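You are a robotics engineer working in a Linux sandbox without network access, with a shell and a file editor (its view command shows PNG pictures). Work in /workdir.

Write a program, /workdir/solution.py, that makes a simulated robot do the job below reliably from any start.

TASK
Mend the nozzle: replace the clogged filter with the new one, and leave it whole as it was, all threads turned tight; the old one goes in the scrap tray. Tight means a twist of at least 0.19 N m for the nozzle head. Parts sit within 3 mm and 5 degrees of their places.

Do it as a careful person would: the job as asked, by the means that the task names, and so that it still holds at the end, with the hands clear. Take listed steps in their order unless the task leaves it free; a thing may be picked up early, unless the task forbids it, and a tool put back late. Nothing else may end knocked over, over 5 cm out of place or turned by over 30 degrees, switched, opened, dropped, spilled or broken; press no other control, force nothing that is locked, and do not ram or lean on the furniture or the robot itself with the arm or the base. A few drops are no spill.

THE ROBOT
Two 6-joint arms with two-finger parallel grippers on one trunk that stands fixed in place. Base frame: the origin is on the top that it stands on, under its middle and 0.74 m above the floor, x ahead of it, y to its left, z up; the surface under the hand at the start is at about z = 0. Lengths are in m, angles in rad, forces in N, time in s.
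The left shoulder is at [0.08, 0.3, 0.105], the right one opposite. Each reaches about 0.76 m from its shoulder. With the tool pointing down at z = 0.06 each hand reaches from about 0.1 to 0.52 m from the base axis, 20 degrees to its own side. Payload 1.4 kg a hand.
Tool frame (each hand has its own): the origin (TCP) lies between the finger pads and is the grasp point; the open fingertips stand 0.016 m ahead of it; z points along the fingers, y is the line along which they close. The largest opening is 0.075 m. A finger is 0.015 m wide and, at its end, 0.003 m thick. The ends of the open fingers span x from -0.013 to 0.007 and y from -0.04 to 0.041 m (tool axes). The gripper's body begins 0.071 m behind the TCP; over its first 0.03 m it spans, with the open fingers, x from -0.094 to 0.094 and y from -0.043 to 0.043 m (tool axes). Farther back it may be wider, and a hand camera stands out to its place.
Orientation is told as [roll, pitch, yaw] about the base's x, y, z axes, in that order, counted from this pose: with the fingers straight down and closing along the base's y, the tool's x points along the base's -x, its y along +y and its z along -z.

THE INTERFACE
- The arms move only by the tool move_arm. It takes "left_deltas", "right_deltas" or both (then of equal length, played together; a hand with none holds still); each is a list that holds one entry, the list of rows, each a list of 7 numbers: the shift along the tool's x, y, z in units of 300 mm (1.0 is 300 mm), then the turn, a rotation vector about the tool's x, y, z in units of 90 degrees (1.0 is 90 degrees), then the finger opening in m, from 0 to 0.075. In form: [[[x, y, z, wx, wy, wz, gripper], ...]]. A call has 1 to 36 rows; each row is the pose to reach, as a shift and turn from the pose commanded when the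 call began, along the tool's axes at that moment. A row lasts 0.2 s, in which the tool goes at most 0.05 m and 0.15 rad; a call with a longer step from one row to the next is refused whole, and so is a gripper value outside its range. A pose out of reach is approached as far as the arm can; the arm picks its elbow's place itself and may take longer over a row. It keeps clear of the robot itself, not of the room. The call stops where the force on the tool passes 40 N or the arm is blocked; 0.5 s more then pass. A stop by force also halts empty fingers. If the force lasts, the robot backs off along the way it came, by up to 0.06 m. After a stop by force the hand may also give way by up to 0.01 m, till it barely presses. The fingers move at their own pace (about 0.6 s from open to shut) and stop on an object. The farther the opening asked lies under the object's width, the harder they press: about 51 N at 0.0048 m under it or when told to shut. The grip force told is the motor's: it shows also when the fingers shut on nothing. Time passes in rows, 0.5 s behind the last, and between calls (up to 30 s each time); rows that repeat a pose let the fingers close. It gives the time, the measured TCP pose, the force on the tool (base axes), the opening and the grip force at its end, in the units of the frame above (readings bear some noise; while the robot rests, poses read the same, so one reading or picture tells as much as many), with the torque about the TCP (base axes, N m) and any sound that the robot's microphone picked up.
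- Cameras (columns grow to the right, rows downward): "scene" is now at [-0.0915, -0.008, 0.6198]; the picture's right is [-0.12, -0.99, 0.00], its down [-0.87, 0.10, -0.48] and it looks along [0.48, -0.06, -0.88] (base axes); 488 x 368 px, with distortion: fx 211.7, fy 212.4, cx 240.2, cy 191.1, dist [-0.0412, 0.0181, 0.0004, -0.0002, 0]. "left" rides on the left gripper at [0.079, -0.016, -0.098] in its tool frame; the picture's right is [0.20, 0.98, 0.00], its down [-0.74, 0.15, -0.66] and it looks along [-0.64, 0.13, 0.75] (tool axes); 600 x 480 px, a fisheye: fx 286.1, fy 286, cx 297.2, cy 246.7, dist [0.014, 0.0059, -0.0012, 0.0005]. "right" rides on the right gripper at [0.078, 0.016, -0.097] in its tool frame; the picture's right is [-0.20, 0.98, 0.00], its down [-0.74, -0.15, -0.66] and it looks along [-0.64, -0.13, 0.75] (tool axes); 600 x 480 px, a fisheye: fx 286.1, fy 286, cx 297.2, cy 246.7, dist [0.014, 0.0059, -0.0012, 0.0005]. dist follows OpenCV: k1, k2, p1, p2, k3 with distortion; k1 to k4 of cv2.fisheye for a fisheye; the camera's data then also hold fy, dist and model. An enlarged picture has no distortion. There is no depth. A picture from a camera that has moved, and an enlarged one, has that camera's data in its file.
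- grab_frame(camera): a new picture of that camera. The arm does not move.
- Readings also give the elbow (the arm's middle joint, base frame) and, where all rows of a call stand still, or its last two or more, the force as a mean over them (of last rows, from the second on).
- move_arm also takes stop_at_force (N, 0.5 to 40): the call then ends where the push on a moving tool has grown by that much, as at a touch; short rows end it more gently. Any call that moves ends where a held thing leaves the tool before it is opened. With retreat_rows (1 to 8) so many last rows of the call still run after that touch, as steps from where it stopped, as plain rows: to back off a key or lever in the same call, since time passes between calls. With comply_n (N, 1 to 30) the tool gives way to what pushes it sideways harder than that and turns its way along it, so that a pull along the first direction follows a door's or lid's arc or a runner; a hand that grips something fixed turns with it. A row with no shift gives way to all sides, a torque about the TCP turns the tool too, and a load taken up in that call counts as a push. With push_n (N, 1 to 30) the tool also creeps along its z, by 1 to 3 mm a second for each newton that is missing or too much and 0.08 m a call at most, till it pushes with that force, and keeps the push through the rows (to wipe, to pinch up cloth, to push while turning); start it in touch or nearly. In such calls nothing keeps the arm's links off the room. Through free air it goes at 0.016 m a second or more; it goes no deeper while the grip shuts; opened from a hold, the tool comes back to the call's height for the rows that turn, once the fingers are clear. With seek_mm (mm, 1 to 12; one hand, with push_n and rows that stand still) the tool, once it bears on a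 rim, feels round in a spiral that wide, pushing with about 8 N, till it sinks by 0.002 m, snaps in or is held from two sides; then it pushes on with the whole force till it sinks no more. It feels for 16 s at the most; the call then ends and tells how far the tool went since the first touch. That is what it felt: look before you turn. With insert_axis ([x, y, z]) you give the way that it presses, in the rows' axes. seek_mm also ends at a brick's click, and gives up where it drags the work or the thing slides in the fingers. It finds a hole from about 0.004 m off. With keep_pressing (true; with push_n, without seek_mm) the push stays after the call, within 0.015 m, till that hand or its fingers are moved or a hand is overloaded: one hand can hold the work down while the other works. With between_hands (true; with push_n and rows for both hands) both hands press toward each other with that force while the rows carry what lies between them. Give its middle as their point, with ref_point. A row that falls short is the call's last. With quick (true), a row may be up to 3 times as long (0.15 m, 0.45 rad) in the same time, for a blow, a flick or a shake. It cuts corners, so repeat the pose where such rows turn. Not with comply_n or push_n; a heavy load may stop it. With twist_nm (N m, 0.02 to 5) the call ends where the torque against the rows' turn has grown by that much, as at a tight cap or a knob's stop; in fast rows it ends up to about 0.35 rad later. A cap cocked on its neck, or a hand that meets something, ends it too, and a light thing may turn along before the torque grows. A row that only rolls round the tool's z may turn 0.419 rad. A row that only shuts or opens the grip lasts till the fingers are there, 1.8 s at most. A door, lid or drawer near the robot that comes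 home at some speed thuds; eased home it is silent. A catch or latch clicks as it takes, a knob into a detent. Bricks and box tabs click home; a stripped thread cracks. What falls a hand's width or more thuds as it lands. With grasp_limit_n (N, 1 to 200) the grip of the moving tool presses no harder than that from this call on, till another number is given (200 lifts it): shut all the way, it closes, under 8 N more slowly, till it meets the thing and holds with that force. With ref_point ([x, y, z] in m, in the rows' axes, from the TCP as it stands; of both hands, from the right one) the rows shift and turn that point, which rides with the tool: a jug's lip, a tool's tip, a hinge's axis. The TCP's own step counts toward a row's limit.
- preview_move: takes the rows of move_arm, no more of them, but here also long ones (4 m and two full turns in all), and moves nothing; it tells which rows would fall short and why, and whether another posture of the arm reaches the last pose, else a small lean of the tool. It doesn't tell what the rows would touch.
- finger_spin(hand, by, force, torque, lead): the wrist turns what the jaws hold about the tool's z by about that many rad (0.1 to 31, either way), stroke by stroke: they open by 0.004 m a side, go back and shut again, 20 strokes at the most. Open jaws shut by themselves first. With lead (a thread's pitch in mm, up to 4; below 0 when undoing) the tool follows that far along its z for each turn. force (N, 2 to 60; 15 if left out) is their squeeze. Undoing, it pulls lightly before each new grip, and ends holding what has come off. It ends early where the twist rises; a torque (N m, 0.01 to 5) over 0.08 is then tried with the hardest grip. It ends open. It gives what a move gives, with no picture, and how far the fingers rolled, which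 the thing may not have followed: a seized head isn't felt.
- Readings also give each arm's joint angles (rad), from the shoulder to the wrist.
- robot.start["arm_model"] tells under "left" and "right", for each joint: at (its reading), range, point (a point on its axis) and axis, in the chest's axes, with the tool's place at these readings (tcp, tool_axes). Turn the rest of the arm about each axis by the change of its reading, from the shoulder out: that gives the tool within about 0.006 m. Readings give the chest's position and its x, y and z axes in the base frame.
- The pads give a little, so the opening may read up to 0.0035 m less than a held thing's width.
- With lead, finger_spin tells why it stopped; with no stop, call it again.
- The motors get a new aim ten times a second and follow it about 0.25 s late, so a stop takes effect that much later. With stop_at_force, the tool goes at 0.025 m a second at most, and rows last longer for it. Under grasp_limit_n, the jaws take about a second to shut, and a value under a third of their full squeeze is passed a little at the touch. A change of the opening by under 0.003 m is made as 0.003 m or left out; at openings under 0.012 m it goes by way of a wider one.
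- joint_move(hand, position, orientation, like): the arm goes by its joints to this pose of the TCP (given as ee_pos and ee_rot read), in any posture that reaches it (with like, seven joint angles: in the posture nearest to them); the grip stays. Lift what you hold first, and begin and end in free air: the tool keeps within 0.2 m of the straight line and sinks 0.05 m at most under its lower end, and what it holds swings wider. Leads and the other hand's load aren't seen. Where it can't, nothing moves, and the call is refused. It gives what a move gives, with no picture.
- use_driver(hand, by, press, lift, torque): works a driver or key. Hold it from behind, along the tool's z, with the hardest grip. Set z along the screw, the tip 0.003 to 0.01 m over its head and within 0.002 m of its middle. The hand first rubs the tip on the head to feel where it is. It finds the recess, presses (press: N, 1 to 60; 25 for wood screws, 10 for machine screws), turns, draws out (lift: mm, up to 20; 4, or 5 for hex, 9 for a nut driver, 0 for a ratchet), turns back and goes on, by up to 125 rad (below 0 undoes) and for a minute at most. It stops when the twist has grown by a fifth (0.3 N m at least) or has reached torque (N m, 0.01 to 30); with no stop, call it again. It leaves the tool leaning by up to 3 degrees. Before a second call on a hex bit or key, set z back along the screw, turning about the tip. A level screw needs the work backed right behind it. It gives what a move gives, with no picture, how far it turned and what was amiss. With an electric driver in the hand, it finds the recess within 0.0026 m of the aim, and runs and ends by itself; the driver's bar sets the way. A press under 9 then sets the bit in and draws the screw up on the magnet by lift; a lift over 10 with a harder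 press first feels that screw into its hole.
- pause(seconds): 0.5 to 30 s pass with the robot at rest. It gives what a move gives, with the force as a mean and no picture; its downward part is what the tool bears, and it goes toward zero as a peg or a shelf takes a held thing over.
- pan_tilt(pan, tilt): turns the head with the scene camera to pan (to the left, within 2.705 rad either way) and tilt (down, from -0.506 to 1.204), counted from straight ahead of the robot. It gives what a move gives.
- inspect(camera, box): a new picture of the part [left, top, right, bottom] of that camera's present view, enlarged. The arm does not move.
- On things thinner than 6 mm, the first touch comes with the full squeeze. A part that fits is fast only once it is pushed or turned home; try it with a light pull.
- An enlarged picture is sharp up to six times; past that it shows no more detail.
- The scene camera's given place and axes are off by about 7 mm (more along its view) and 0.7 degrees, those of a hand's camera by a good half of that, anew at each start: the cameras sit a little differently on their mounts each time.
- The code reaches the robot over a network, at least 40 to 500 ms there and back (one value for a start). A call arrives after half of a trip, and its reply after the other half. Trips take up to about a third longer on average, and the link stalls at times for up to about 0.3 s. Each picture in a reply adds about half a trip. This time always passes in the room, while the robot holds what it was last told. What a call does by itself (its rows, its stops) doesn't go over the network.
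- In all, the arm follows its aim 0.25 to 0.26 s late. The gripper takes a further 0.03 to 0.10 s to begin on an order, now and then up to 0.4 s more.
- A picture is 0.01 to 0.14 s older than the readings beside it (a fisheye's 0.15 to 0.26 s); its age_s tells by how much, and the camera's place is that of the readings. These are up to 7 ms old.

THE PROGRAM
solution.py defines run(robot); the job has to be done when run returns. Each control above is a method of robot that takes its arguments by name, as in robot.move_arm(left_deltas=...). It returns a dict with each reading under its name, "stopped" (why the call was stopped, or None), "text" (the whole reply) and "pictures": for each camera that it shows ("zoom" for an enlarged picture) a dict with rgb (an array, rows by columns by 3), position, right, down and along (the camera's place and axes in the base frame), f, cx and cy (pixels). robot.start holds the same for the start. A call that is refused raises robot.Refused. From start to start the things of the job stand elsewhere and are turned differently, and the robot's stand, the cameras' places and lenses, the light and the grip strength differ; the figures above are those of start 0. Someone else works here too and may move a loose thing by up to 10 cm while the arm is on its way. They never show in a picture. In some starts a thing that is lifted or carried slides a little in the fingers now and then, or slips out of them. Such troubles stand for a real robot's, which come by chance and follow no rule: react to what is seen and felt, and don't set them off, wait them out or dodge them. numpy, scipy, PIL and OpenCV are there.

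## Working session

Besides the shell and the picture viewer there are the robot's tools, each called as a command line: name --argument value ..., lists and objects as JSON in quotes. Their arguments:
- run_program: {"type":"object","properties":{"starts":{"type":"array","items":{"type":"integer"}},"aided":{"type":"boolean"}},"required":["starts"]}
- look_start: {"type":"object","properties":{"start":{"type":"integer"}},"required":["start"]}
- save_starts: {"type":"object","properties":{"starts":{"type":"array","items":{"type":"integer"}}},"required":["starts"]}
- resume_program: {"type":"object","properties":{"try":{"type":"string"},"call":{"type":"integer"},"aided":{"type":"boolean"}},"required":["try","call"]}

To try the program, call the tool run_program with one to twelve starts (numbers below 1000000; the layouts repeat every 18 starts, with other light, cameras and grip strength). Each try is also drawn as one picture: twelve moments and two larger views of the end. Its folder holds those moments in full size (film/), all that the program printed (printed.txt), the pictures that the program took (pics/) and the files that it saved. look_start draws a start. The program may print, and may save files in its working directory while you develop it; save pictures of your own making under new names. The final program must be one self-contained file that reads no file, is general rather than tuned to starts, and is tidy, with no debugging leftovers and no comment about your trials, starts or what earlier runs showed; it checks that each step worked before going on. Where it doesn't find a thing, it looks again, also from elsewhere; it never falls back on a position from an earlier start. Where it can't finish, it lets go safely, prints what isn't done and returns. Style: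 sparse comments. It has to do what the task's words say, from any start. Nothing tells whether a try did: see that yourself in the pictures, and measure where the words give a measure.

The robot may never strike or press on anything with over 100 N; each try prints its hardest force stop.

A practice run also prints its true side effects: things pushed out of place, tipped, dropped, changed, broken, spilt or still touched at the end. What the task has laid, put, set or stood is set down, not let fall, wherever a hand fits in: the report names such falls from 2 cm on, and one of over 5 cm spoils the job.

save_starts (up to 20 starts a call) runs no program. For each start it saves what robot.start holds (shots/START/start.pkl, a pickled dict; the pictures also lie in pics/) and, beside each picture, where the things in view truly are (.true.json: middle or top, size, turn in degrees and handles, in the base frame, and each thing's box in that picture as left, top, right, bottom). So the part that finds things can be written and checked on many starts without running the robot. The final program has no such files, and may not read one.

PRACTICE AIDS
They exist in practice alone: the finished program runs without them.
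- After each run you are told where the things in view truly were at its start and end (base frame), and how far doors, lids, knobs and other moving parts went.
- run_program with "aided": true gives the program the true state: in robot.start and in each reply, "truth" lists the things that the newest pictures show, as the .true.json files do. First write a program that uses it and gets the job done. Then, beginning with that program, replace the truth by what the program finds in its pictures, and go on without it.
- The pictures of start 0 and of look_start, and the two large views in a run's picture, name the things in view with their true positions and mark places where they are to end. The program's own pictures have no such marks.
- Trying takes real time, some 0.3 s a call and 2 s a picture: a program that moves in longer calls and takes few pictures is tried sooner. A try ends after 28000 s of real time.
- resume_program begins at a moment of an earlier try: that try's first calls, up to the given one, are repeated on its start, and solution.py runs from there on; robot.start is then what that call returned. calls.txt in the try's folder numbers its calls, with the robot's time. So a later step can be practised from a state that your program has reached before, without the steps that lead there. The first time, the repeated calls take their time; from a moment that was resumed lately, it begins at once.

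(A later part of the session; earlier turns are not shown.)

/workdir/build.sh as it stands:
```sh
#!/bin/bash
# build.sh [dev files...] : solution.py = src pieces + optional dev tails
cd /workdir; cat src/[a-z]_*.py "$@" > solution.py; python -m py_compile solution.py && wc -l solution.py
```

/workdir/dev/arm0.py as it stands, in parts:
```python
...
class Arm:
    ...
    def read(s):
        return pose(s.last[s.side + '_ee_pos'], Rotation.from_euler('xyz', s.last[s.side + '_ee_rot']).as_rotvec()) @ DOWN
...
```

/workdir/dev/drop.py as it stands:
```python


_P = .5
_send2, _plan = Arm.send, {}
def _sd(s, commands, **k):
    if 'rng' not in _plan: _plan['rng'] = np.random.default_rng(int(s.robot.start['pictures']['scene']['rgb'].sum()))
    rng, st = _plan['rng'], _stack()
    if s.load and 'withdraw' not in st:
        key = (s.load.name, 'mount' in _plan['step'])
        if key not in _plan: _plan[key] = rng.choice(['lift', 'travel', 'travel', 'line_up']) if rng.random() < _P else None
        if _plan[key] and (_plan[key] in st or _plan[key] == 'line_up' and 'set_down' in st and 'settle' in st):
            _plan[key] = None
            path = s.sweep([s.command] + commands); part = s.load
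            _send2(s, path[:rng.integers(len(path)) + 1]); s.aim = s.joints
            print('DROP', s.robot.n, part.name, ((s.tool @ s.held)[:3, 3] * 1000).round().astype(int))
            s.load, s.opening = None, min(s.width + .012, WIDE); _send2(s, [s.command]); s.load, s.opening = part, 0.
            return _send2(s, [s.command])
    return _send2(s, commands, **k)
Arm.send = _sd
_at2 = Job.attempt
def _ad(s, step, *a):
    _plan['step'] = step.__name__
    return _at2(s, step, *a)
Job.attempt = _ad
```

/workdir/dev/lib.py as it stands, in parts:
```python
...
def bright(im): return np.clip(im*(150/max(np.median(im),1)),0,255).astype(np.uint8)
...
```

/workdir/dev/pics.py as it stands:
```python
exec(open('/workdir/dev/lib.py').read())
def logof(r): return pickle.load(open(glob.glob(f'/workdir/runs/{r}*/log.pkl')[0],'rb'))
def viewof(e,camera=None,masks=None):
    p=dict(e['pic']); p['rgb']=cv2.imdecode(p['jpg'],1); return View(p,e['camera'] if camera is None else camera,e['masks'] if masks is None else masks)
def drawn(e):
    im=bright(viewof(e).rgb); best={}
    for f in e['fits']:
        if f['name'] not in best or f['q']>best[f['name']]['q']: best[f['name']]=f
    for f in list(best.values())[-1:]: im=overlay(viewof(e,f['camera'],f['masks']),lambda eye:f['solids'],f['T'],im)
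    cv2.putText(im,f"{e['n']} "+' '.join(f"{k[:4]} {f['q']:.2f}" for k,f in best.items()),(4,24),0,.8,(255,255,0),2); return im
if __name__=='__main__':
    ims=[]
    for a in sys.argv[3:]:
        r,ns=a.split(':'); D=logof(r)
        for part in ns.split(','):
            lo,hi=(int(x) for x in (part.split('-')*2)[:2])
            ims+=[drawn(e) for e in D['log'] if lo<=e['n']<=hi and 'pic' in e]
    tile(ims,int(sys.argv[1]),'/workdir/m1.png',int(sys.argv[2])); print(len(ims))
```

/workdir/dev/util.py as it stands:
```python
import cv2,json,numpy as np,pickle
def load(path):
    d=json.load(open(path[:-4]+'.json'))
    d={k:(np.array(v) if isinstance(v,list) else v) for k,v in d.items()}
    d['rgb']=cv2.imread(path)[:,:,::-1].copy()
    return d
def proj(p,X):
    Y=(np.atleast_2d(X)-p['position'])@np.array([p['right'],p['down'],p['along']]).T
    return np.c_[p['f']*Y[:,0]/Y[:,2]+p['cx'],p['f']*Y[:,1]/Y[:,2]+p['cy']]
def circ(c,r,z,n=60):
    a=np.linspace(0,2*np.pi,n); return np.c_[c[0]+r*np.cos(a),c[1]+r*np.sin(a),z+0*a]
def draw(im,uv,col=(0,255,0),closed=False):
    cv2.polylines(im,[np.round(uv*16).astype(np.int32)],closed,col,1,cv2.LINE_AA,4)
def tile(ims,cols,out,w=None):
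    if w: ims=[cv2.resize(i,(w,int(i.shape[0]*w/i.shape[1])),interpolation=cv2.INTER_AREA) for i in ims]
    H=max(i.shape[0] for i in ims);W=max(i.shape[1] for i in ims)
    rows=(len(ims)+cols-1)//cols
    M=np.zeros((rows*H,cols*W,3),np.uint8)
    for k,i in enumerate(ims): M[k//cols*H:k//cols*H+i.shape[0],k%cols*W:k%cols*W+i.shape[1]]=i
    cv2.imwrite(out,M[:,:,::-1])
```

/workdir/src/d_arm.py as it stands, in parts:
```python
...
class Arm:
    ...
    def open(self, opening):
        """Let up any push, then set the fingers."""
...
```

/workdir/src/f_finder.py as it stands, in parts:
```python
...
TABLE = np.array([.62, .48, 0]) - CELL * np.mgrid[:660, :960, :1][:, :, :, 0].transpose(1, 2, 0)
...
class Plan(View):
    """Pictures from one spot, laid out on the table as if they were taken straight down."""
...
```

```bash
cd /workdir; ./build.sh dev/tail.py dev/drop.py
```

```text
1439 solution.py
```

run_program --starts '[18,20,21,23,26,28,31,32,33,34]' --aided true

```text
start 18: the program ran to its end; ended at 1438 s after 707 calls; force stops 2, the hardest at 40 N; side effects: none; picture: runs/022_start18/film.png
truly, at the start (base frame, m): filter middle [0.23, 0.07, 0.025], turned 25.0 degrees; heater band middle [0.319, 0.105, 0.084], turned -90.0 degrees; nozzle head middle [0.315, 0.105, 0.107], turned -90.0 degrees; scrap tray top [0.276, -0.158, 0.004], turned -76.0 degrees; cup rail middle [0.4, -0.47, 0.032], turned -90.0 degrees; scrap tray middle [0.276, -0.158, 0.015], turned -76.0 degrees; cup rail middle [0.33, -0.47, 0.032], turned -90.0 degrees; thumb nut middle [0.26, -0.435, 0.008], turned -90.0 degrees; nozzle leaflet middle [0.513, 0.086, 0.133], turned -85.0 degrees; thumb nut middle [0.26, -0.505, 0.008], turned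 -90.0 degrees; filter block middle [0.285, -0.035, 0.009], turned -90.0 degrees; gripper leaflet middle [0.639, -0.665, 0.133], turned -90.0 degrees
truly, at the end (base frame, m): filter middle [0.23, 0.07, 0.025], turned 25.0 degrees; heater band middle [0.326, 0.109, 0.123], turned -121.0 degrees; nozzle head middle [0.315, 0.105, 0.107], turned -90.0 degrees; scrap tray top [0.276, -0.158, 0.004], turned -76.0 degrees; thumb nut middle [0.26, -0.435, 0.008], turned -90.0 degrees; thumb nut middle [0.26, -0.505, 0.008], turned -90.0 degrees; cup rail middle [0.33, -0.47, 0.032], turned -90.0 degrees; cup rail middle [0.4, -0.47, 0.032], turned -90.0 degrees; scrap tray middle [0.276, -0.158, 0.015], turned -76.0 degrees; filter block middle [0.285, -0.035, 0.009], turned -90.0 degrees
DROP 46 heater band [316 139 143]
Trouble: the heater band slipped from the fingers.
  at 48 park heater band
Trouble: the left arm did not get there: stopped in row 3 (left hand): the force on the tool passed its limit at 40 N (the readings are from after the stop); the commanded pose is now the measured one.
  at 82 park nozzle head
Trouble: the left arm did not get there: stopped in row 3 (left hand): the force on the tool passed its limit at 40 N (the readings are from after the stop); the commanded pose is now the measured one.
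  at 93 park nozzle head
Trouble: the nozzle head is not where it was.
  at 97 park nozzle head
Trouble: the nozzle head is nowhere to be seen.
  at 171 find nozzle head
Trouble: the nozzle head is nowhere to be seen.
  at 235 find nozzle head
Trouble: the nozzle head is nowhere to be seen.
  at 307 find nozzle head
Trouble: the nozzle head is nowhere to be seen.
  at 375 find nozzle head
Trouble: the nozzle head is nowhere to be seen.
  at 443 find nozzle head
Trouble: the nozzle head is nowhere to be seen.
  at 513 find nozzle head
Trouble: the nozzle head is nowhere to be seen.
  at 579 find nozzle head
Trouble: the nozzle head is nowhere to be seen.
  at 637 find nozzle head
Trouble: the nozzle head is nowhere to be seen.
  at 707 find nozzle head
Not done: the clogged filter is not in the scrap tray.
Not done: the new filter is not in the nozzle.
Not done: the nozzle head is not screwed tight.
Not done: the heater band is not back as it was.
calls 707 steps 33 cpu 586

start 20: the program ran to its end; ended at 2047 s after 817 calls; force stops 0; side effects: none; picture: runs/022_start20/film.png
truly, at the start (base frame, m): filter middle [0.313, 0.03, 0.025], turned 152.0 degrees; heater band middle [0.269, 0.105, 0.084], turned -90.0 degrees; nozzle head middle [0.265, 0.105, 0.107], turned -90.0 degrees; scrap tray top [0.302, -0.198, 0.004], turned -68.0 degrees; scrap tray middle [0.302, -0.198, 0.015], turned -68.0 degrees; cup rail middle [0.35, -0.47, 0.032], turned -90.0 degrees; cup rail middle [0.28, -0.47, 0.032], turned -90.0 degrees; thumb nut middle [0.21, -0.435, 0.008], turned -90.0 degrees; nozzle leaflet middle [0.54, 0.028, 0.133], turned -103.0 degrees; thumb nut middle [0.21, -0.505, 0.008], turned -90.0 degrees; filter block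 middle [0.235, -0.035, 0.009], turned -90.0 degrees; gripper leaflet middle [0.589, -0.665, 0.133], turned -90.0 degrees
truly, at the end (base frame, m): filter middle [0.275, -0.024, 0.01], turned -149.0 degrees; heater band middle [0.296, 0.264, 0.022], turned -64.0 degrees; nozzle head middle [0.135, 0.08, 0.033], turned -75.0 degrees; clogged filter middle [0.287, -0.205, 0.014], turned 16.0 degrees; scrap tray top [0.294, -0.2, 0.004], turned -67.0 degrees; thumb nut middle [0.21, -0.435, 0.008], turned -90.0 degrees; thumb nut middle [0.21, -0.505, 0.008], turned -90.0 degrees; cup rail middle [0.28, -0.47, 0.032], turned -90.0 degrees; cup rail middle [0.35, -0.47, 0.032], turned -90.0 degrees; scrap tray middle [0.294, -0.2, 0.015], turned -67.0 degrees; gripper leaflet middle [0.589, -0.665, 0.133], turned -90.0 degrees; filter block middle [0.231, -0.037, 0.009], turned -88.0 degrees
DROP 46 heater band [296 263 137]
Trouble: the heater band slipped from the fingers.
  at 48 park heater band
DROP 133 nozzle head [139  74  12]
DROP 159 clogged filter [282  63 126]
Trouble: the clogged filter slipped from the fingers.
  at 161 scrap
Trouble: the clogged filter is not where it was.
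  at 232 scrap
Trouble: the clogged filter is nowhere to be seen.
  at 330 find clogged filter
Trouble: the clogged filter is nowhere to be seen.
  at 441 find clogged filter
Trouble: the clogged filter is nowhere to be seen.
  at 548 find clogged filter
Trouble: the clogged filter is nowhere to be seen.
  at 648 find clogged filter
DROP 687 new filter [321  32  52]
Trouble: the new filter slipped from the fingers.
  at 689 mount new filter
Trouble: no hand can take the new filter.
  at 717 mount new filter
Trouble: no hand can take the new filter.
  at 740 mount new filter
Trouble: the new filter is not where it was.
  at 765 mount new filter
Trouble: the new filter is not where it was.
  at 792 mount new filter
Trouble: no hand can take the new filter.
  at 817 mount new filter
Not done: the new filter is not in the nozzle.
Not done: the nozzle head is not screwed tight.
Not done: the heater band is not back as it was.
calls 817 steps 41 cpu 474

start 21: the program ran to its end; ended at 795 s after 489 calls; force stops 0; side effects: none; picture: runs/022_start21/film.png
truly, at the start (base frame, m): filter middle [0.335, 0.014, 0.025], turned 101.0 degrees; heater band middle [0.269, 0.105, 0.084], turned -90.0 degrees; nozzle head middle [0.265, 0.105, 0.107], turned -90.0 degrees; scrap tray top [0.174, -0.17, 0.004], turned -113.0 degrees; nozzle leaflet middle [0.531, 0.15, 0.133], turned -100.0 degrees; cup rail middle [0.35, -0.47, 0.032], turned -90.0 degrees; cup rail middle [0.28, -0.47, 0.032], turned -90.0 degrees; thumb nut middle [0.21, -0.435, 0.008], turned -90.0 degrees; scrap tray middle [0.174, -0.17, 0.015], turned -113.0 degrees; thumb nut middle [0.21, -0.505, 0.008], turned -90.0 degrees; filter block middle [0.235, -0.035, 0.009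], turned -90.0 degrees; gripper leaflet middle [0.589, -0.665, 0.133], turned -90.0 degrees
truly, at the end (base frame, m): filter middle [0.38, 0.186, 0.01], turned -10.0 degrees; heater band middle [0.309, 0.259, 0.022], turned -65.0 degrees; nozzle head middle [0.138, 0.08, 0.033], turned -59.0 degrees; clogged filter middle [0.177, -0.172, 0.029], turned -122.0 degrees; scrap tray top [0.174, -0.17, 0.004], turned -113.0 degrees; thumb nut middle [0.21, -0.435, 0.008], turned -90.0 degrees; thumb nut middle [0.21, -0.505, 0.008], turned -90.0 degrees; cup rail middle [0.28, -0.47, 0.032], turned -90.0 degrees; cup rail middle [0.35, -0.47, 0.032], turned -90.0 degrees; scrap tray middle [0.174, -0.17, 0.015], turned -113.0 degrees; nozzle leaflet middle [0.531, 0.15, 0.133], turned -100.0 degrees; filter block middle [0.235, -0.035, 0.009], turned -90.0 degrees; gripper leaflet middle [0.589, -0.665, 0.133], turned -90.0 degrees
DROP 48 heater band [296 260  28]
Trouble: the heater band is not where it was.
  at 67 park heater band
DROP 149 nozzle head [126  70  13]
DROP 203 new filter [292  51  98]
Trouble: the new filter slipped from the fingers.
  at 205 mount new filter
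Trouble: the new filter is not where it was.
  at 267 mount new filter
Trouble: there is no free way for the left arm.
  at 290 find new filter
Trouble: there is no free way for the left arm.
  at 311 find new filter
Trouble: there is no free way for the left arm.
  at 332 find new filter
Trouble: there is no free way for the left arm.
  at 353 find new filter
Trouble: there is no free way for the left arm.
  at 374 find new filter
Trouble: there is no free way for the left arm.
  at 395 find new filter
Trouble: there is no free way for the left arm.
  at 416 find new filter
Trouble: the new filter is not where it was.
  at 444 mount new filter
Trouble: there is no free way for the left arm.
  at 467 find new filter
Trouble: there is no free way for the left arm.
  at 488 find new filter
Not done: the new filter is not in the nozzle.
Not done: the nozzle head is not screwed tight.
Not done: the heater band is not back as it was.
calls 489 steps 38 cpu 181

start 23: the program ran to its end; ended at 1379 s after 653 calls; force stops 0; side effects: none; picture: runs/022_start23/film.png
truly, at the start (base frame, m): filter middle [0.165, 0.043, 0.025], turned -56.0 degrees; heater band middle [0.269, 0.155, 0.084], turned -90.0 degrees; nozzle head middle [0.265, 0.155, 0.107], turned -90.0 degrees; scrap tray top [0.213, -0.12, 0.004], turned -119.0 degrees; cup rail middle [0.35, -0.42, 0.032], turned -90.0 degrees; nozzle leaflet middle [0.502, 0.09, 0.133], turned -84.0 degrees; cup rail middle [0.28, -0.42, 0.032], turned -90.0 degrees; thumb nut middle [0.21, -0.385, 0.008], turned -90.0 degrees; thumb nut middle [0.21, -0.455, 0.008], turned -90.0 degrees; scrap tray middle [0.213, -0.12, 0.015], turned -119.0 degrees; filter block middle [0.235, 0.015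, 0.009], turned -90.0 degrees; gripper leaflet middle [0.589, -0.615, 0.133], turned -90.0 degrees
truly, at the end (base frame, m): filter middle [0.265, 0.155, 0.079], turned -33.0 degrees; heater band middle [0.307, 0.308, 0.022], turned -59.0 degrees; nozzle head middle [0.298, 0.244, 0.018], turned 63.0 degrees; clogged filter middle [0.215, -0.12, 0.029], turned -124.0 degrees; scrap tray top [0.213, -0.12, 0.004], turned -119.0 degrees; thumb nut middle [0.21, -0.455, 0.008], turned -90.0 degrees; thumb nut middle [0.21, -0.385, 0.008], turned -90.0 degrees; cup rail middle [0.28, -0.42, 0.032], turned -90.0 degrees; cup rail middle [0.35, -0.42, 0.032], turned -90.0 degrees; scrap tray middle [0.213, -0.12, 0.015], turned -119.0 degrees; gripper leaflet middle [0.589, -0.615, 0.133], turned -90.0 degrees; peg board middle [0.34, -0.82, 0.008], turned -90.0 degrees
DROP 48 heater band [297 308  13]
DROP 120 nozzle head [282 211 113]
Trouble: the nozzle head slipped from the fingers.
  at 122 park nozzle head
Trouble: the nozzle head is nowhere to be seen.
  at 209 find nozzle head
Trouble: no hand can take the nozzle head.
  at 304 mount nozzle head
Trouble: no hand can take the nozzle head.
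  at 327 mount nozzle head
Trouble: no hand can take the nozzle head.
  at 361 mount nozzle head
Trouble: no hand can take the nozzle head.
  at 389 mount nozzle head
Trouble: the nozzle head is nowhere to be seen.
  at 459 find nozzle head
Trouble: no hand can take the nozzle head.
  at 487 mount nozzle head
Trouble: no hand can take the nozzle head.
  at 517 mount nozzle head
Trouble: no hand can take the nozzle head.
  at 551 mount nozzle head
Trouble: no hand can take the nozzle head.
  at 581 mount nozzle head
Trouble: no hand can take the nozzle head.
  at 619 mount nozzle head
Trouble: no hand can take the nozzle head.
  at 653 mount nozzle head
Not done: the nozzle head is not screwed tight.
Not done: the heater band is not back as it was.
calls 653 steps 45 cpu 497

start 26: the program ran to its end; ended at 1423 s after 664 calls; force stops 0; side effects: none; picture: runs/022_start26/film.png
truly, at the start (base frame, m): filter middle [0.385, 0.08, 0.025], turned 63.0 degrees; heater band middle [0.319, 0.205, 0.084], turned -90.0 degrees; nozzle head middle [0.315, 0.205, 0.107], turned -90.0 degrees; scrap tray top [0.368, -0.088, 0.004], turned -102.0 degrees; cup rail middle [0.4, -0.37, 0.032], turned -90.0 degrees; cup rail middle [0.33, -0.37, 0.032], turned -90.0 degrees; nozzle leaflet middle [0.579, 0.317, 0.133], turned -75.0 degrees; thumb nut middle [0.26, -0.335, 0.008], turned -90.0 degrees; thumb nut middle [0.26, -0.405, 0.008], turned -90.0 degrees; scrap tray middle [0.368, -0.088, 0.015], turned -102.0 degrees; filter block middle [0.285, 0.065, 0.009], turned -90.0 degrees; gripper leaflet middle [0.639, -0.565, 0.133], turned -90.0 degrees
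truly, at the end (base frame, m): filter middle [0.385, 0.08, 0.025], turned 63.0 degrees; heater band middle [0.286, 0.361, 0.022], turned -52.0 degrees; nozzle head middle [0.392, 0.535, 0.019], turned 39.0 degrees; clogged filter middle [0.315, 0.205, 0.079], turned -90.0 degrees; scrap tray top [0.368, -0.088, 0.004], turned -102.0 degrees; thumb nut middle [0.26, -0.405, 0.008], turned -90.0 degrees; thumb nut middle [0.26, -0.335, 0.008], turned -90.0 degrees; cup rail middle [0.33, -0.37, 0.032], turned -90.0 degrees; cup rail middle [0.4, -0.37, 0.032], turned -90.0 degrees; parts block middle [0.265, -0.77, 0.009], turned -90.0 degrees; peg board middle [0.39, -0.77, 0.008], turned -90.0 degrees; nozzle leaflet middle [0.579, 0.317, 0.133], turned -75.0 degrees; filter block middle [0.285, 0.065, 0.009], turned -90.0 degrees; scrap tray middle [0.368, -0.088, 0.015], turned -102.0 degrees
DROP 46 heater band [298 359 139]
Trouble: the heater band slipped from the fingers.
  at 48 park heater band
DROP 130 nozzle head [335 229 124]
Trouble: the nozzle head slipped from the fingers.
  at 132 park nozzle head
Trouble: the nozzle head is nowhere to be seen.
  at 192 find nozzle head
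Trouble: the nozzle head is nowhere to be seen.
  at 240 find nozzle head
Trouble: the nozzle head is nowhere to be seen.
  at 288 find nozzle head
Trouble: the nozzle head is nowhere to be seen.
  at 332 find nozzle head
Trouble: the nozzle head is nowhere to be seen.
  at 380 find nozzle head
Trouble: the nozzle head is nowhere to be seen.
  at 424 find nozzle head
Trouble: the nozzle head is nowhere to be seen.
  at 472 find nozzle head
Trouble: the nozzle head is nowhere to be seen.
  at 520 find nozzle head
Trouble: the nozzle head is nowhere to be seen.
  at 568 find nozzle head
Trouble: the nozzle head is nowhere to be seen.
  at 616 find nozzle head
Trouble: the nozzle head is nowhere to be seen.
  at 664 find nozzle head
Not done: the clogged filter is not in the scrap tray.
Not done: the new filter is not in the nozzle.
Not done: the nozzle head is not screwed tight.
Not done: the heater band is not back as it was.
calls 664 steps 33 cpu 598

start 28: the program ran to its end; ended at 1281 s after 664 calls; force stops 0; side effects: clogged filter was dropped, not set down; picture: runs/022_start28/film.png
truly, at the start (base frame, m): filter middle [0.312, 0.099, 0.025], turned 119.0 degrees; heater band middle [0.269, 0.205, 0.084], turned -90.0 degrees; nozzle head middle [0.265, 0.205, 0.107], turned -90.0 degrees; scrap tray top [0.369, -0.009, 0.004], turned -99.0 degrees; cup rail middle [0.35, -0.37, 0.032], turned -90.0 degrees; cup rail middle [0.28, -0.37, 0.032], turned -90.0 degrees; nozzle leaflet middle [0.556, 0.137, 0.133], turned -90.0 degrees; thumb nut middle [0.21, -0.335, 0.008], turned -90.0 degrees; thumb nut middle [0.21, -0.405, 0.008], turned -90.0 degrees; filter block middle [0.235, 0.065, 0.009], turned -90.0 degrees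; scrap tray middle [0.369, -0.009, 0.015], turned -99.0 degrees; gripper leaflet middle [0.589, -0.565, 0.133], turned -90.0 degrees
truly, at the end (base frame, m): filter middle [0.265, 0.205, 0.079], turned 121.0 degrees; heater band middle [0.27, 0.409, 0.023], turned 58.0 degrees; nozzle head middle [0.265, 0.205, 0.107], turned -26.0 degrees; clogged filter middle [0.382, -0.037, 0.014], turned -156.0 degrees; scrap tray top [0.378, -0.012, 0.004], turned -96.0 degrees; thumb nut middle [0.21, -0.405, 0.008], turned -90.0 degrees; cup rail middle [0.28, -0.37, 0.032], turned -90.0 degrees; thumb nut middle [0.21, -0.335, 0.008], turned -90.0 degrees; cup rail middle [0.35, -0.37, 0.032], turned -90.0 degrees; peg board middle [0.34, -0.77, 0.008], turned -90.0 degrees; filter block middle [0.235, 0.065, 0.009], turned -90.0 degrees; gripper leaflet middle [0.589, -0.565, 0.133], turned -90.0 degrees
DROP 123 nozzle head [262 459  12]
DROP 152 clogged filter [378 -16 136]
Trouble: the clogged filter slipped from the fingers.
  at 154 scrap
Trouble: the nozzle head slipped from the fingers.
  at 227 mount nozzle head
DROP 390 heater band [291 356  96]
Trouble: the heater band slipped from the fingers.
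  at 392 mount heater band
Trouble: the heater band is not where it was.
  at 428 mount heater band
Trouble: the heater band is not where it was.
  at 454 mount heater band
Trouble: the heater band is not where it was.
  at 480 mount heater band
Trouble: the heater band is not where it was.
  at 506 mount heater band
Trouble: the heater band is not where it was.
  at 532 mount heater band
Trouble: the heater band is not where it was.
  at 558 mount heater band
Trouble: the heater band is not where it was.
  at 584 mount heater band
Trouble: the heater band is not where it was.
  at 610 mount heater band
Trouble: the heater band is not where it was.
  at 636 mount heater band
Trouble: the heater band is not where it was.
  at 662 mount heater band
Not done: the heater band is not back as it was.
calls 664 steps 49 cpu 268

start 31: the program ran to its end; ended at 826 s after 438 calls; force stops 0; side effects: none; picture: runs/022_start31/film.png
truly, at the start (base frame, m): filter middle [0.403, 0.03, 0.025], turned -163.0 degrees; heater band middle [0.319, 0.105, 0.084], turned -90.0 degrees; nozzle head middle [0.315, 0.105, 0.107], turned -90.0 degrees; scrap tray top [0.257, -0.193, 0.004], turned -113.0 degrees; cup rail middle [0.4, -0.47, 0.032], turned -90.0 degrees; scrap tray middle [0.257, -0.193, 0.015], turned -113.0 degrees; cup rail middle [0.33, -0.47, 0.032], turned -90.0 degrees; nozzle leaflet middle [0.589, 0.181, 0.133], turned -81.0 degrees; thumb nut middle [0.26, -0.435, 0.008], turned -90.0 degrees; thumb nut middle [0.26, -0.505, 0.008], turned -90.0 degrees; filter block middle [0.285, -0.035, 0.009], turned -90.0 degrees; gripper leaflet middle [0.639, -0.665, 0.133], turned -90.0 degrees
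truly, at the end (base frame, m): filter middle [0.315, 0.105, 0.079], turned -155.0 degrees; heater band middle [0.319, 0.105, 0.084], turned -90.0 degrees; nozzle head middle [0.315, 0.105, 0.107], turned -29.0 degrees; clogged filter middle [0.253, -0.189, 0.029], turned -123.0 degrees; scrap tray top [0.257, -0.193, 0.004], turned -113.0 degrees; thumb nut middle [0.26, -0.435, 0.008], turned -90.0 degrees; thumb nut middle [0.26, -0.505, 0.008], turned -90.0 degrees; cup rail middle [0.33, -0.47, 0.032], turned -90.0 degrees; cup rail middle [0.4, -0.47, 0.032], turned -90.0 degrees; scrap tray middle [0.257, -0.193, 0.015], turned -113.0 degrees; filter block middle [0.285, -0.035, 0.009], turned -90.0 degrees
DROP 48 heater band [294 264  25]
Trouble: the heater band is not where it was.
  at 67 park heater band
DROP 209 new filter [322 107  83]
Trouble: the new filter slipped from the fingers.
  at 211 mount new filter
DROP 354 heater band [287 264  41]
Trouble: the heater band slipped from the fingers.
  at 356 mount heater band
calls 438 steps 21 cpu 59

start 32: the program ran to its end; ended at 1836 s after 716 calls; force stops 0; side effects: none; picture: runs/022_start32/film.png
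truly, at the start (base frame, m): filter middle [0.231, -0.092, 0.025], turned -16.0 degrees; heater band middle [0.319, 0.105, 0.084], turned -90.0 degrees; nozzle head middle [0.315, 0.105, 0.107], turned -90.0 degrees; scrap tray top [0.395, -0.11, 0.004], turned -81.0 degrees; cup rail middle [0.4, -0.47, 0.032], turned -90.0 degrees; cup rail middle [0.33, -0.47, 0.032], turned -90.0 degrees; scrap tray middle [0.395, -0.11, 0.015], turned -81.0 degrees; thumb nut middle [0.26, -0.435, 0.008], turned -90.0 degrees; thumb nut middle [0.26, -0.505, 0.008], turned -90.0 degrees; nozzle leaflet middle [0.602, 0.078, 0.133], turned -93.0 degrees; filter block middle [0.285, -0.035, 0.009], turned -90.0 degrees; gripper leaflet middle [0.639, -0.665, 0.133], turned -90.0 degrees
truly, at the end (base frame, m): filter middle [0.315, 0.105, 0.079], turned 31.0 degrees; heater band middle [0.306, 0.264, 0.022], turned -63.0 degrees; nozzle head middle [0.319, -0.017, 0.02], turned 5.0 degrees; clogged filter middle [0.398, -0.112, 0.029], turned -107.0 degrees; scrap tray top [0.395, -0.11, 0.004], turned -81.0 degrees; thumb nut middle [0.26, -0.435, 0.008], turned -90.0 degrees; thumb nut middle [0.26, -0.505, 0.008], turned -90.0 degrees; cup rail middle [0.33, -0.47, 0.032], turned -90.0 degrees; cup rail middle [0.4, -0.47, 0.032], turned -90.0 degrees; scrap tray middle [0.395, -0.11, 0.015], turned -81.0 degrees; filter block middle [0.274, -0.036, 0.009], turned -85.0 degrees
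DROP 44 heater band [316 110 102]
Trouble: the heater band slipped from the fingers.
  at 46 park heater band
DROP 195 new filter [317 109  87]
Trouble: the new filter slipped from the fingers.
  at 197 mount new filter
DROP 218 nozzle head [319 108 103]
Trouble: the nozzle head slipped from the fingers.
  at 220 mount nozzle head
Trouble: no hand can take the nozzle head.
  at 273 mount nozzle head
Trouble: no hand can take the nozzle head.
  at 313 mount nozzle head
Trouble: no hand can take the nozzle head.
  at 349 mount nozzle head
Trouble: no hand can take the nozzle head.
  at 402 mount nozzle head
Trouble: no hand can take the nozzle head.
  at 442 mount nozzle head
Trouble: no hand can take the nozzle head.
  at 496 mount nozzle head
Trouble: no hand can take the nozzle head.
  at 553 mount nozzle head
Trouble: no hand can take the nozzle head.
  at 601 mount nozzle head
Trouble: no hand can take the nozzle head.
  at 646 mount nozzle head
Trouble: the nozzle head is nowhere to be seen.
  at 715 find nozzle head
Not done: the nozzle head is not screwed tight.
Not done: the heater band is not back as it was.
calls 716 steps 46 cpu 550

start 33: the program ran to its end; ended at 952 s after 481 calls; force stops 0; side effects: none; picture: runs/022_start33/film.png
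truly, at the start (base frame, m): filter middle [0.291, 0.103, 0.025], turned 100.0 degrees; heater band middle [0.319, 0.205, 0.084], turned -90.0 degrees; nozzle head middle [0.315, 0.205, 0.107], turned -90.0 degrees; scrap tray top [0.411, 0.036, 0.004], turned -153.0 degrees; cup rail middle [0.4, -0.37, 0.032], turned -90.0 degrees; cup rail middle [0.33, -0.37, 0.032], turned -90.0 degrees; thumb nut middle [0.26, -0.335, 0.008], turned -90.0 degrees; thumb nut middle [0.26, -0.405, 0.008], turned -90.0 degrees; filter block middle [0.285, 0.065, 0.009], turned -90.0 degrees; scrap tray middle [0.411, 0.036, 0.015], turned -153.0 degrees; gripper leaflet middle [0.639, -0.565, 0.133], turned -90.0 degrees; nozzle leaflet middle [0.623, 0.101, 0.133], turned -88.0 degrees
truly, at the end (base frame, m): filter middle [0.315, 0.205, 0.079], turned 114.0 degrees; heater band middle [0.319, 0.205, 0.084], turned -89.0 degrees; nozzle head middle [0.315, 0.205, 0.107], turned -33.0 degrees; clogged filter middle [0.408, 0.036, 0.029], turned -101.0 degrees; scrap tray top [0.411, 0.036, 0.004], turned -153.0 degrees; thumb nut middle [0.26, -0.405, 0.008], turned -90.0 degrees; thumb nut middle [0.26, -0.335, 0.008], turned -90.0 degrees; cup rail middle [0.33, -0.37, 0.032], turned -90.0 degrees; cup rail middle [0.4, -0.37, 0.032], turned -90.0 degrees; parts block middle [0.265, -0.77, 0.009], turned -90.0 degrees; filter block middle [0.285, 0.065, 0.009], turned -90.0 degrees; peg board middle [0.39, -0.77, 0.008], turned -90.0 degrees
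DROP 116 nozzle head [310 207 109]
Trouble: the nozzle head slipped from the fingers.
  at 118 park nozzle head
DROP 173 clogged filter [403  36  31]
Trouble: the clogged filter slipped from the fingers.
  at 175 scrap
DROP 401 heater band [292 359 139]
Trouble: the heater band slipped from the fingers.
  at 403 mount heater band
calls 481 steps 22 cpu 60

start 34: the program ran to its end; ended at 1712 s after 908 calls; force stops 0; side effects: clogged filter was dropped, not set down; picture: runs/022_start34/film.png
truly, at the start (base frame, m): filter middle [0.09, -0.022, 0.025], turned 158.0 degrees; heater band middle [0.269, 0.055, 0.084], turned -90.0 degrees; nozzle head middle [0.265, 0.055, 0.107], turned -90.0 degrees; scrap tray top [0.211, -0.19, 0.004], turned -95.0 degrees; scrap tray middle [0.211, -0.19, 0.015], turned -95.0 degrees; nozzle leaflet middle [0.52, 0.153, 0.133], turned -80.0 degrees; cup rail middle [0.35, -0.52, 0.032], turned -90.0 degrees; cup rail middle [0.28, -0.52, 0.032], turned -90.0 degrees; filter block middle [0.235, -0.085, 0.009], turned -90.0 degrees; thumb nut middle [0.21, -0.485, 0.008], turned -90.0 degrees; thumb nut middle [0.21, -0.555, 0.008], turned -90.0 degrees
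truly, at the end (base frame, m): filter middle [0.09, -0.022, 0.025], turned 158.0 degrees; heater band middle [0.299, 0.214, 0.022], turned -77.0 degrees; nozzle head middle [0.136, 0.066, 0.033], turned -61.0 degrees; clogged filter middle [0.168, -0.228, 0.014], turned -9.0 degrees; scrap tray top [0.206, -0.202, 0.004], turned -89.0 degrees; thumb nut middle [0.21, -0.485, 0.008], turned -90.0 degrees; cup rail middle [0.28, -0.52, 0.032], turned -90.0 degrees; thumb nut middle [0.21, -0.555, 0.008], turned -90.0 degrees; cup rail middle [0.35, -0.52, 0.032], turned -90.0 degrees; scrap tray middle [0.206, -0.202, 0.015], turned -89.0 degrees; filter block middle [0.235, -0.085, 0.009], turned -90.0 degrees; nozzle leaflet middle [0.507, 0.134, 0.133], turned -78.0 degrees
DROP 149 clogged filter [ 185 -148  135]
Trouble: the clogged filter slipped from the fingers.
  at 151 scrap
Trouble: there is no free way for the left arm.
  at 241 find clogged filter
Trouble: the clogged filter is nowhere to be seen.
  at 323 find clogged filter
Trouble: the clogged filter is nowhere to be seen.
  at 401 find clogged filter
Trouble: there is no free way for the left arm.
  at 475 find clogged filter
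Trouble: there is no free way for the left arm.
  at 496 find clogged filter
Trouble: there is no free way for the left arm.
  at 574 find clogged filter
Trouble: the clogged filter is nowhere to be seen.
  at 650 find clogged filter
Trouble: no hand can take the clogged filter.
  at 694 scrap
Trouble: the clogged filter is nowhere to be seen.
  at 774 find clogged filter
Trouble: there is no free way for the left arm.
  at 838 find clogged filter
Trouble: there is no free way for the left arm.
  at 859 find clogged filter
Trouble: the left arm did not get there: out of reach.
  at 907 find clogged filter
Not done: the clogged filter is not in the scrap tray.
Not done: the new filter is not in the nozzle.
Not done: the nozzle head is not screwed tight.
Not done: the heater band is not back as it was.
calls 908 steps 35 cpu 522
```

```bash
cd /workdir
cat > dev/last.py <<'E'
exec(open('/workdir/dev/pics.py').read().split("if __name__=='__main__':\n    ims")[0])
def planat(D,n):
    L=[e for e in D['log'] if e['n']<=n and 'survey' in e['stack'] and e['kind']=='inspect'][-12:]
    return Plan([viewof(e) for e in L],(abs(TABLE[..., :2] - (.2, 0)) < (.14, .24)).all(2))
if __name__=='__main__':
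    ims=[]
    for a in sys.argv[3:]:
        r,n=(a+':9999').split(':')[:2]; p=planat(logof(r),int(n)); im=bright(p.rgb.astype(np.uint8))[60:620,:800].copy(); cv2.putText(im,a[4:],(4,30),0,1,(255,255,0),2); ims.append(im)
    tile(ims,int(sys.argv[1]),'/workdir/m1.png',int(sys.argv[2]))
E
sed -n '/def tile/,/^def /p' dev/lib.py | head -12; python dev/last.py 3 520 022_start{18,20,21,23,26,28,32,34} 022_start20:400
```

```text
(no output)
```

View /workdir/m1.png

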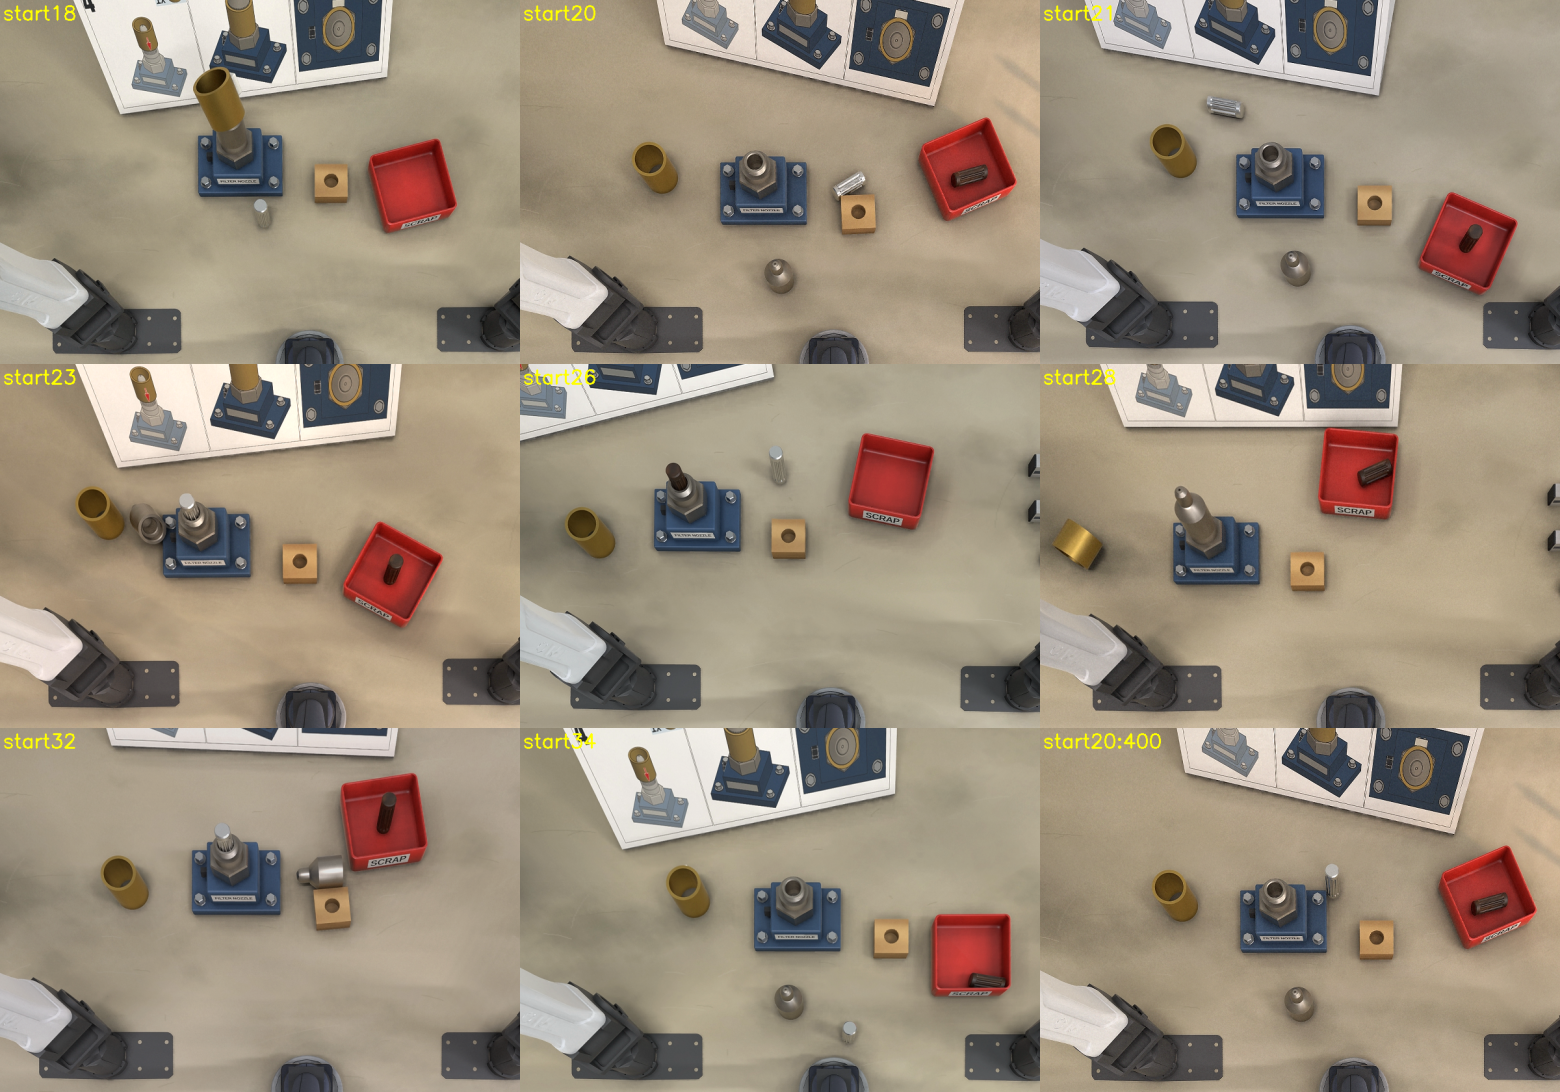

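```bash
cd /workdir; python dev/show.py 022_start21 205 290 'filter' | grep -v "survey\| open<"| cut -c1-150 | head -64; python dev/show.py 022_start28 415 430 'heater band' | grep -v "survey\| open<"| cut -c1-150
```

```text
205 l travel<carry [292 52 149] e [0.1 -0.1 0.8] [-6 -11 -1] F [2 -3 2] w 0.0  
208 l withdraw [288 50 171] e [-2.8 -1.1 0.6] [-4 4 0] F [-2 4 -4] w 19.9  
209 l travel<overlook [251 108 189] e [-0.4 0.0 1.0] [-1 -1 -4] F [2 -4 2] w 19.9  
211 see_nozzle<see nozzle 0.78 [253.5 108.1 -0.0] up[0 1] yaw1 | [367 15 10] y71.0 t90
212 see<find_at_nozzle filter 0.57 [259.0 99.6 53.1] up[-258 267] yaw3 | [367 15 10] y71.0 t90
213 l travel<rest [196 442 169] e [-2.2 -0.1 1.1] [12 7 1] F [1 2 3] w 75.0  
227 l travel<overlook [355 18 190] e [-6.6 1.7 2.2] [-3 6 -9] F [-6 6 -6] w 75.0  
228 see<look_closer filter 0.84 [331.9 23.8 9.8] up[948 -318] yaw72 | [367 15 10] y71.0 t90
229 l travel<rest [197 442 169] e [-0.6 -0.2 1.6] [6 0 -1] F [2 1 2] w 75.0  
231 calibrate_mount<bring_in finger 0.87 [0.7 1.7 2.8] up[0 -0] yaw-0 | [367 15 10] y71.0 t90
233 r travel<overlook [249 116 187] e [-4.4 8.3 -0.6] [16 7 3] F [-3 -6 -3] w 75.0  
234 calibrate_joints<bring_in nozzle 0.87 [270.8 113.0 1.3] up[-33 -14] yaw1 | [367 15 10] y71.0 t90
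235 r travel<overlook [255 104 183] e [0.3 -3.2 -4.8] [-17 2 -4] F [1 3 1] w 75.0  
236 calibrate_joints<bring_in nozzle 0.84 [269.1 114.9 5.5] up[-25 -25] yaw2 | [367 15 10] y71.0 t90
237 r travel<overlook [252 108 192] e [-0.3 -0.2 4.0] [9 0 2] F [-3 -3 -4] w 75.0  
238 calibrate_joints<bring_in nozzle 0.88 [268.7 109.8 2.9] up[-16 -5] yaw1 | [367 15 10] y71.0 t90
239 r travel<rest [195 -440 166] e [-3.3 1.8 -1.5] [5 13 6] F [3 -2 2] w 75.0  
240 l travel<approach [338 22 55] e [-0.4 0.5 -0.2] [-4 10 -2] F [4 -4 2] w 75.0  
242 see<confirm filter 0.94 [376.3 8.7 12.3] up[-946 324] yaw-19 | [367 15 10] y71.0 t90
243 l settle<approach [336 22 56] e [0.3 -0.7 -1.1] [2 4 -1] F [6 -4 2] w 47.9  
244 l approach<take [335 22 32] e [-0.2 -0.5 1.9] [-3 0 1] F [-3 2 1] w 47.9  
245 see<confirm filter 0.94 [376.4 8.2 10.5] up[-947 322] yaw-19 | [367 15 10] y71.0 t90
246 l settle<approach [336 21 25] e [0.2 -0.6 2.0] [0 -5 1] F [-0 0 2] w 47.9  
247 l settle<approach [336 22 23] e [0.1 -0.1 -0.4] [-2 4 -5] F [-0 2 0] w 47.9  
248 l shut<grip [335 22 23] e [-0.3 -0.4 -0.7] [-4 7 -8] F [-0 -0 2] w 19.2  
249 l pull<take [335 22 45] e [-0.5 0.2 -6.5] [7 11 -2] F [-0 1 -3] w 19.2  
250 l lift<pull [335 22 70] e [-0.3 -0.8 -3.0] [-1 8 -5] F [-5 4 -2] w 19.2 foot[375.8 8.2 57.1] 
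251 see_load<lift Bench. 0.70 [378.8 7.7 56.5] up[-951 310] yaw1 | [368 13 56] y72.0 t90
252 l travel<carry [368 209 62] e [-2.5 -0.3 -2.3] [-3 8 -1] F [-0 0 0] w 19.2 foot[360.0 164.1 47.9] 
253 see_load<carry Bench. 0.75 [360.0 165.8 49.2] up[166 986] yaw106 | [379 187 50] y-10.0 t91
254 l settle<set_down [367 207 36] e [-3.4 -0.8 -1.6] [-2 17 -1] F [-1 -1 1] w 19.2 foot[359.0 163.6 24.7] 
255 l settle<set_down [371 209 38] e [1.0 1.0 -0.2] [2 -1 2] F [2 -2 -1] w 19.2 foot[363.8 165.4 25.7] 
256 l lower<set_down [370 207 32] e [-0.7 -1.7 -1.9] [-4 -2 -3] F [2 -0 -0] w 19.2 foot[361.9 162.7 20.1] 
257 l lower<set_down [371 209 28] e [0.7 1.1 -1.8] [3 1 2] F [-3 0 0] w 19.2 foot[363.5 165.6 15.9] 
258 l lower<set_down [371 206 25] e [0.6 -2.2 -0.5] [-5 -4 -3] F [1 0 1] w 19.2 foot[363.1 162.2 13.5] 
259 l lower<set_down [371 209 22] e [0.9 1.0 -0.0] [3 -4 1] F [-0 -1 4] w 19.2 foot[363.6 165.5 9.6] 
260 l lower<set_down [370 207 21] e [-0.1 -1.4 3.2] [-0 -1 -5] F [1 -0 5] w 19.2 foot[362.4 163.1 9.0] 
261 l lower<set_down [371 209 21] e [0.4 0.9 6.8] [2 -1 1] F [2 -3 8] w 19.2 foot[363.2 165.3 8.5] 
264 l release<set_down [371 209 55] e [0.6 -0.3 1.2] [-2 -5 0] F [1 -1 -3] w 48.1  
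265 see<confirm filter 0.78 [360.5 165.9 10.1] up[171 985] yaw49 | [380 186 10] y-10.0 t90
266 l travel<approach [371 215 53] e [1.8 1.4 -1.9] [10 -14 -4] F [0 -0 2] w 48.1  
267 see<confirm filter 0.36 [362.5 173.4 7.8] up[170 985] yaw-100 | [380 186 10] y-10.0 t90
268 l withdraw [374 215 169] e [3.7 0.9 -1.2] [3 -11 -3] F [-2 -1 -2] w 48.1  
269 l travel<overlook [255 106 190] e [2.2 -2.7 1.6] [-9 -8 -0] F [1 -1 -0] w 48.1  
271 see_nozzle<see nozzle 0.77 [253.0 106.5 0.3] up[-1 2] yaw0 | [380 186 10] y-10.0 t90
272 see<find_at_nozzle filter 0.63 [254.9 101.1 63.9] up[-263 271] yaw2 | [380 186 10] y-10.0 t90
273 l travel<rest [194 443 169] e [-3.8 1.3 0.8] [18 2 -16] F [2 3 3] w 75.0  
287 l travel<overlook [160 -148 194] e [-1.0 -2.5 5.9] [-17 3 4] F [-0 4 -2] w 75.0  
288 see<look_closer filter 0.94 [166.3 -174.7 10.4] up[4 12] yaw14 | [380 186 10] y-10.0 t90
289 l travel<overlook [168 -176 185] e [1.4 -1.0 -2.6] [-0 -0 2] F [3 -8 4] w 75.0  
290 see<look_closer filter 0.86 [168.4 -175.3 7.7] up[8 16] yaw0 | [380 186 10] y-10.0 t90
415 l travel<overlook [214 65 188] e [-0.5 1.1 -0.3] [2 3 6] F [1 -2 2] w 75.0  
416 see<look_closer band_m 0.73 [228.1 83.4 31.3] up[23 -999] yaw98 | [270 409 23] y58.0 t90
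417 l travel<rest [196 443 169] e [-2.4 0.8 1.1] [15 6 -0] F [2 1 0] w 75.0  
419 calibrate_mount<bring_in finger 0.59 [3.8 1.3 -4.6] up[-0 0] yaw0 | [270 409 23] y58.0 t90
421 r travel<overlook [224 125 192] e [-5.0 2.7 3.6] [16 13 10] F [-2 -7 -5] w 75.0  
422 calibrate_joints<bring_in nozzle 0.82 [277.4 186.1 -11.5] up[8 50] yaw-2 | [270 409 23] y58.0 t90
423 r travel<overlook [241 151 194] e [-0.3 0.9 5.5] [9 -4 -1] F [-0 -1 0] w 75.0  
424 calibrate_joints<bring_in nozzle 0.95 [278.4 185.5 -8.9] up[-1 50] yaw-2 | [270 409 23] y58.0 t90
425 r travel<overlook [240 153 187] e [-0.5 2.1 -0.7] [2 1 1] F [3 5 2] w 75.0  
426 calibrate_joints<bring_in nozzle 0.91 [276.7 186.4 -12.2] up[14 52] yaw-2 | [270 409 23] y58.0 t90
427 r travel<approach [227 54 94] e [-2.0 2.6 3.1] [1 6 -5] F [-0 0 2] w 75.0  
428 see<confirm band_m 0.26 [234.6 66.4 31.1] up[-2 -1000] yaw91 | [270 409 23] y58.0 t90
429 r withdraw [226 54 170] e [-1.1 0.9 -0.4] [0 -1 3] F [-1 -2 -3] w 75.0  
430 r travel<rest [198 -442 168] e [-0.1 -0.0 0.1] [6 6 -1] F [1 1 -2] w 75.0  
```

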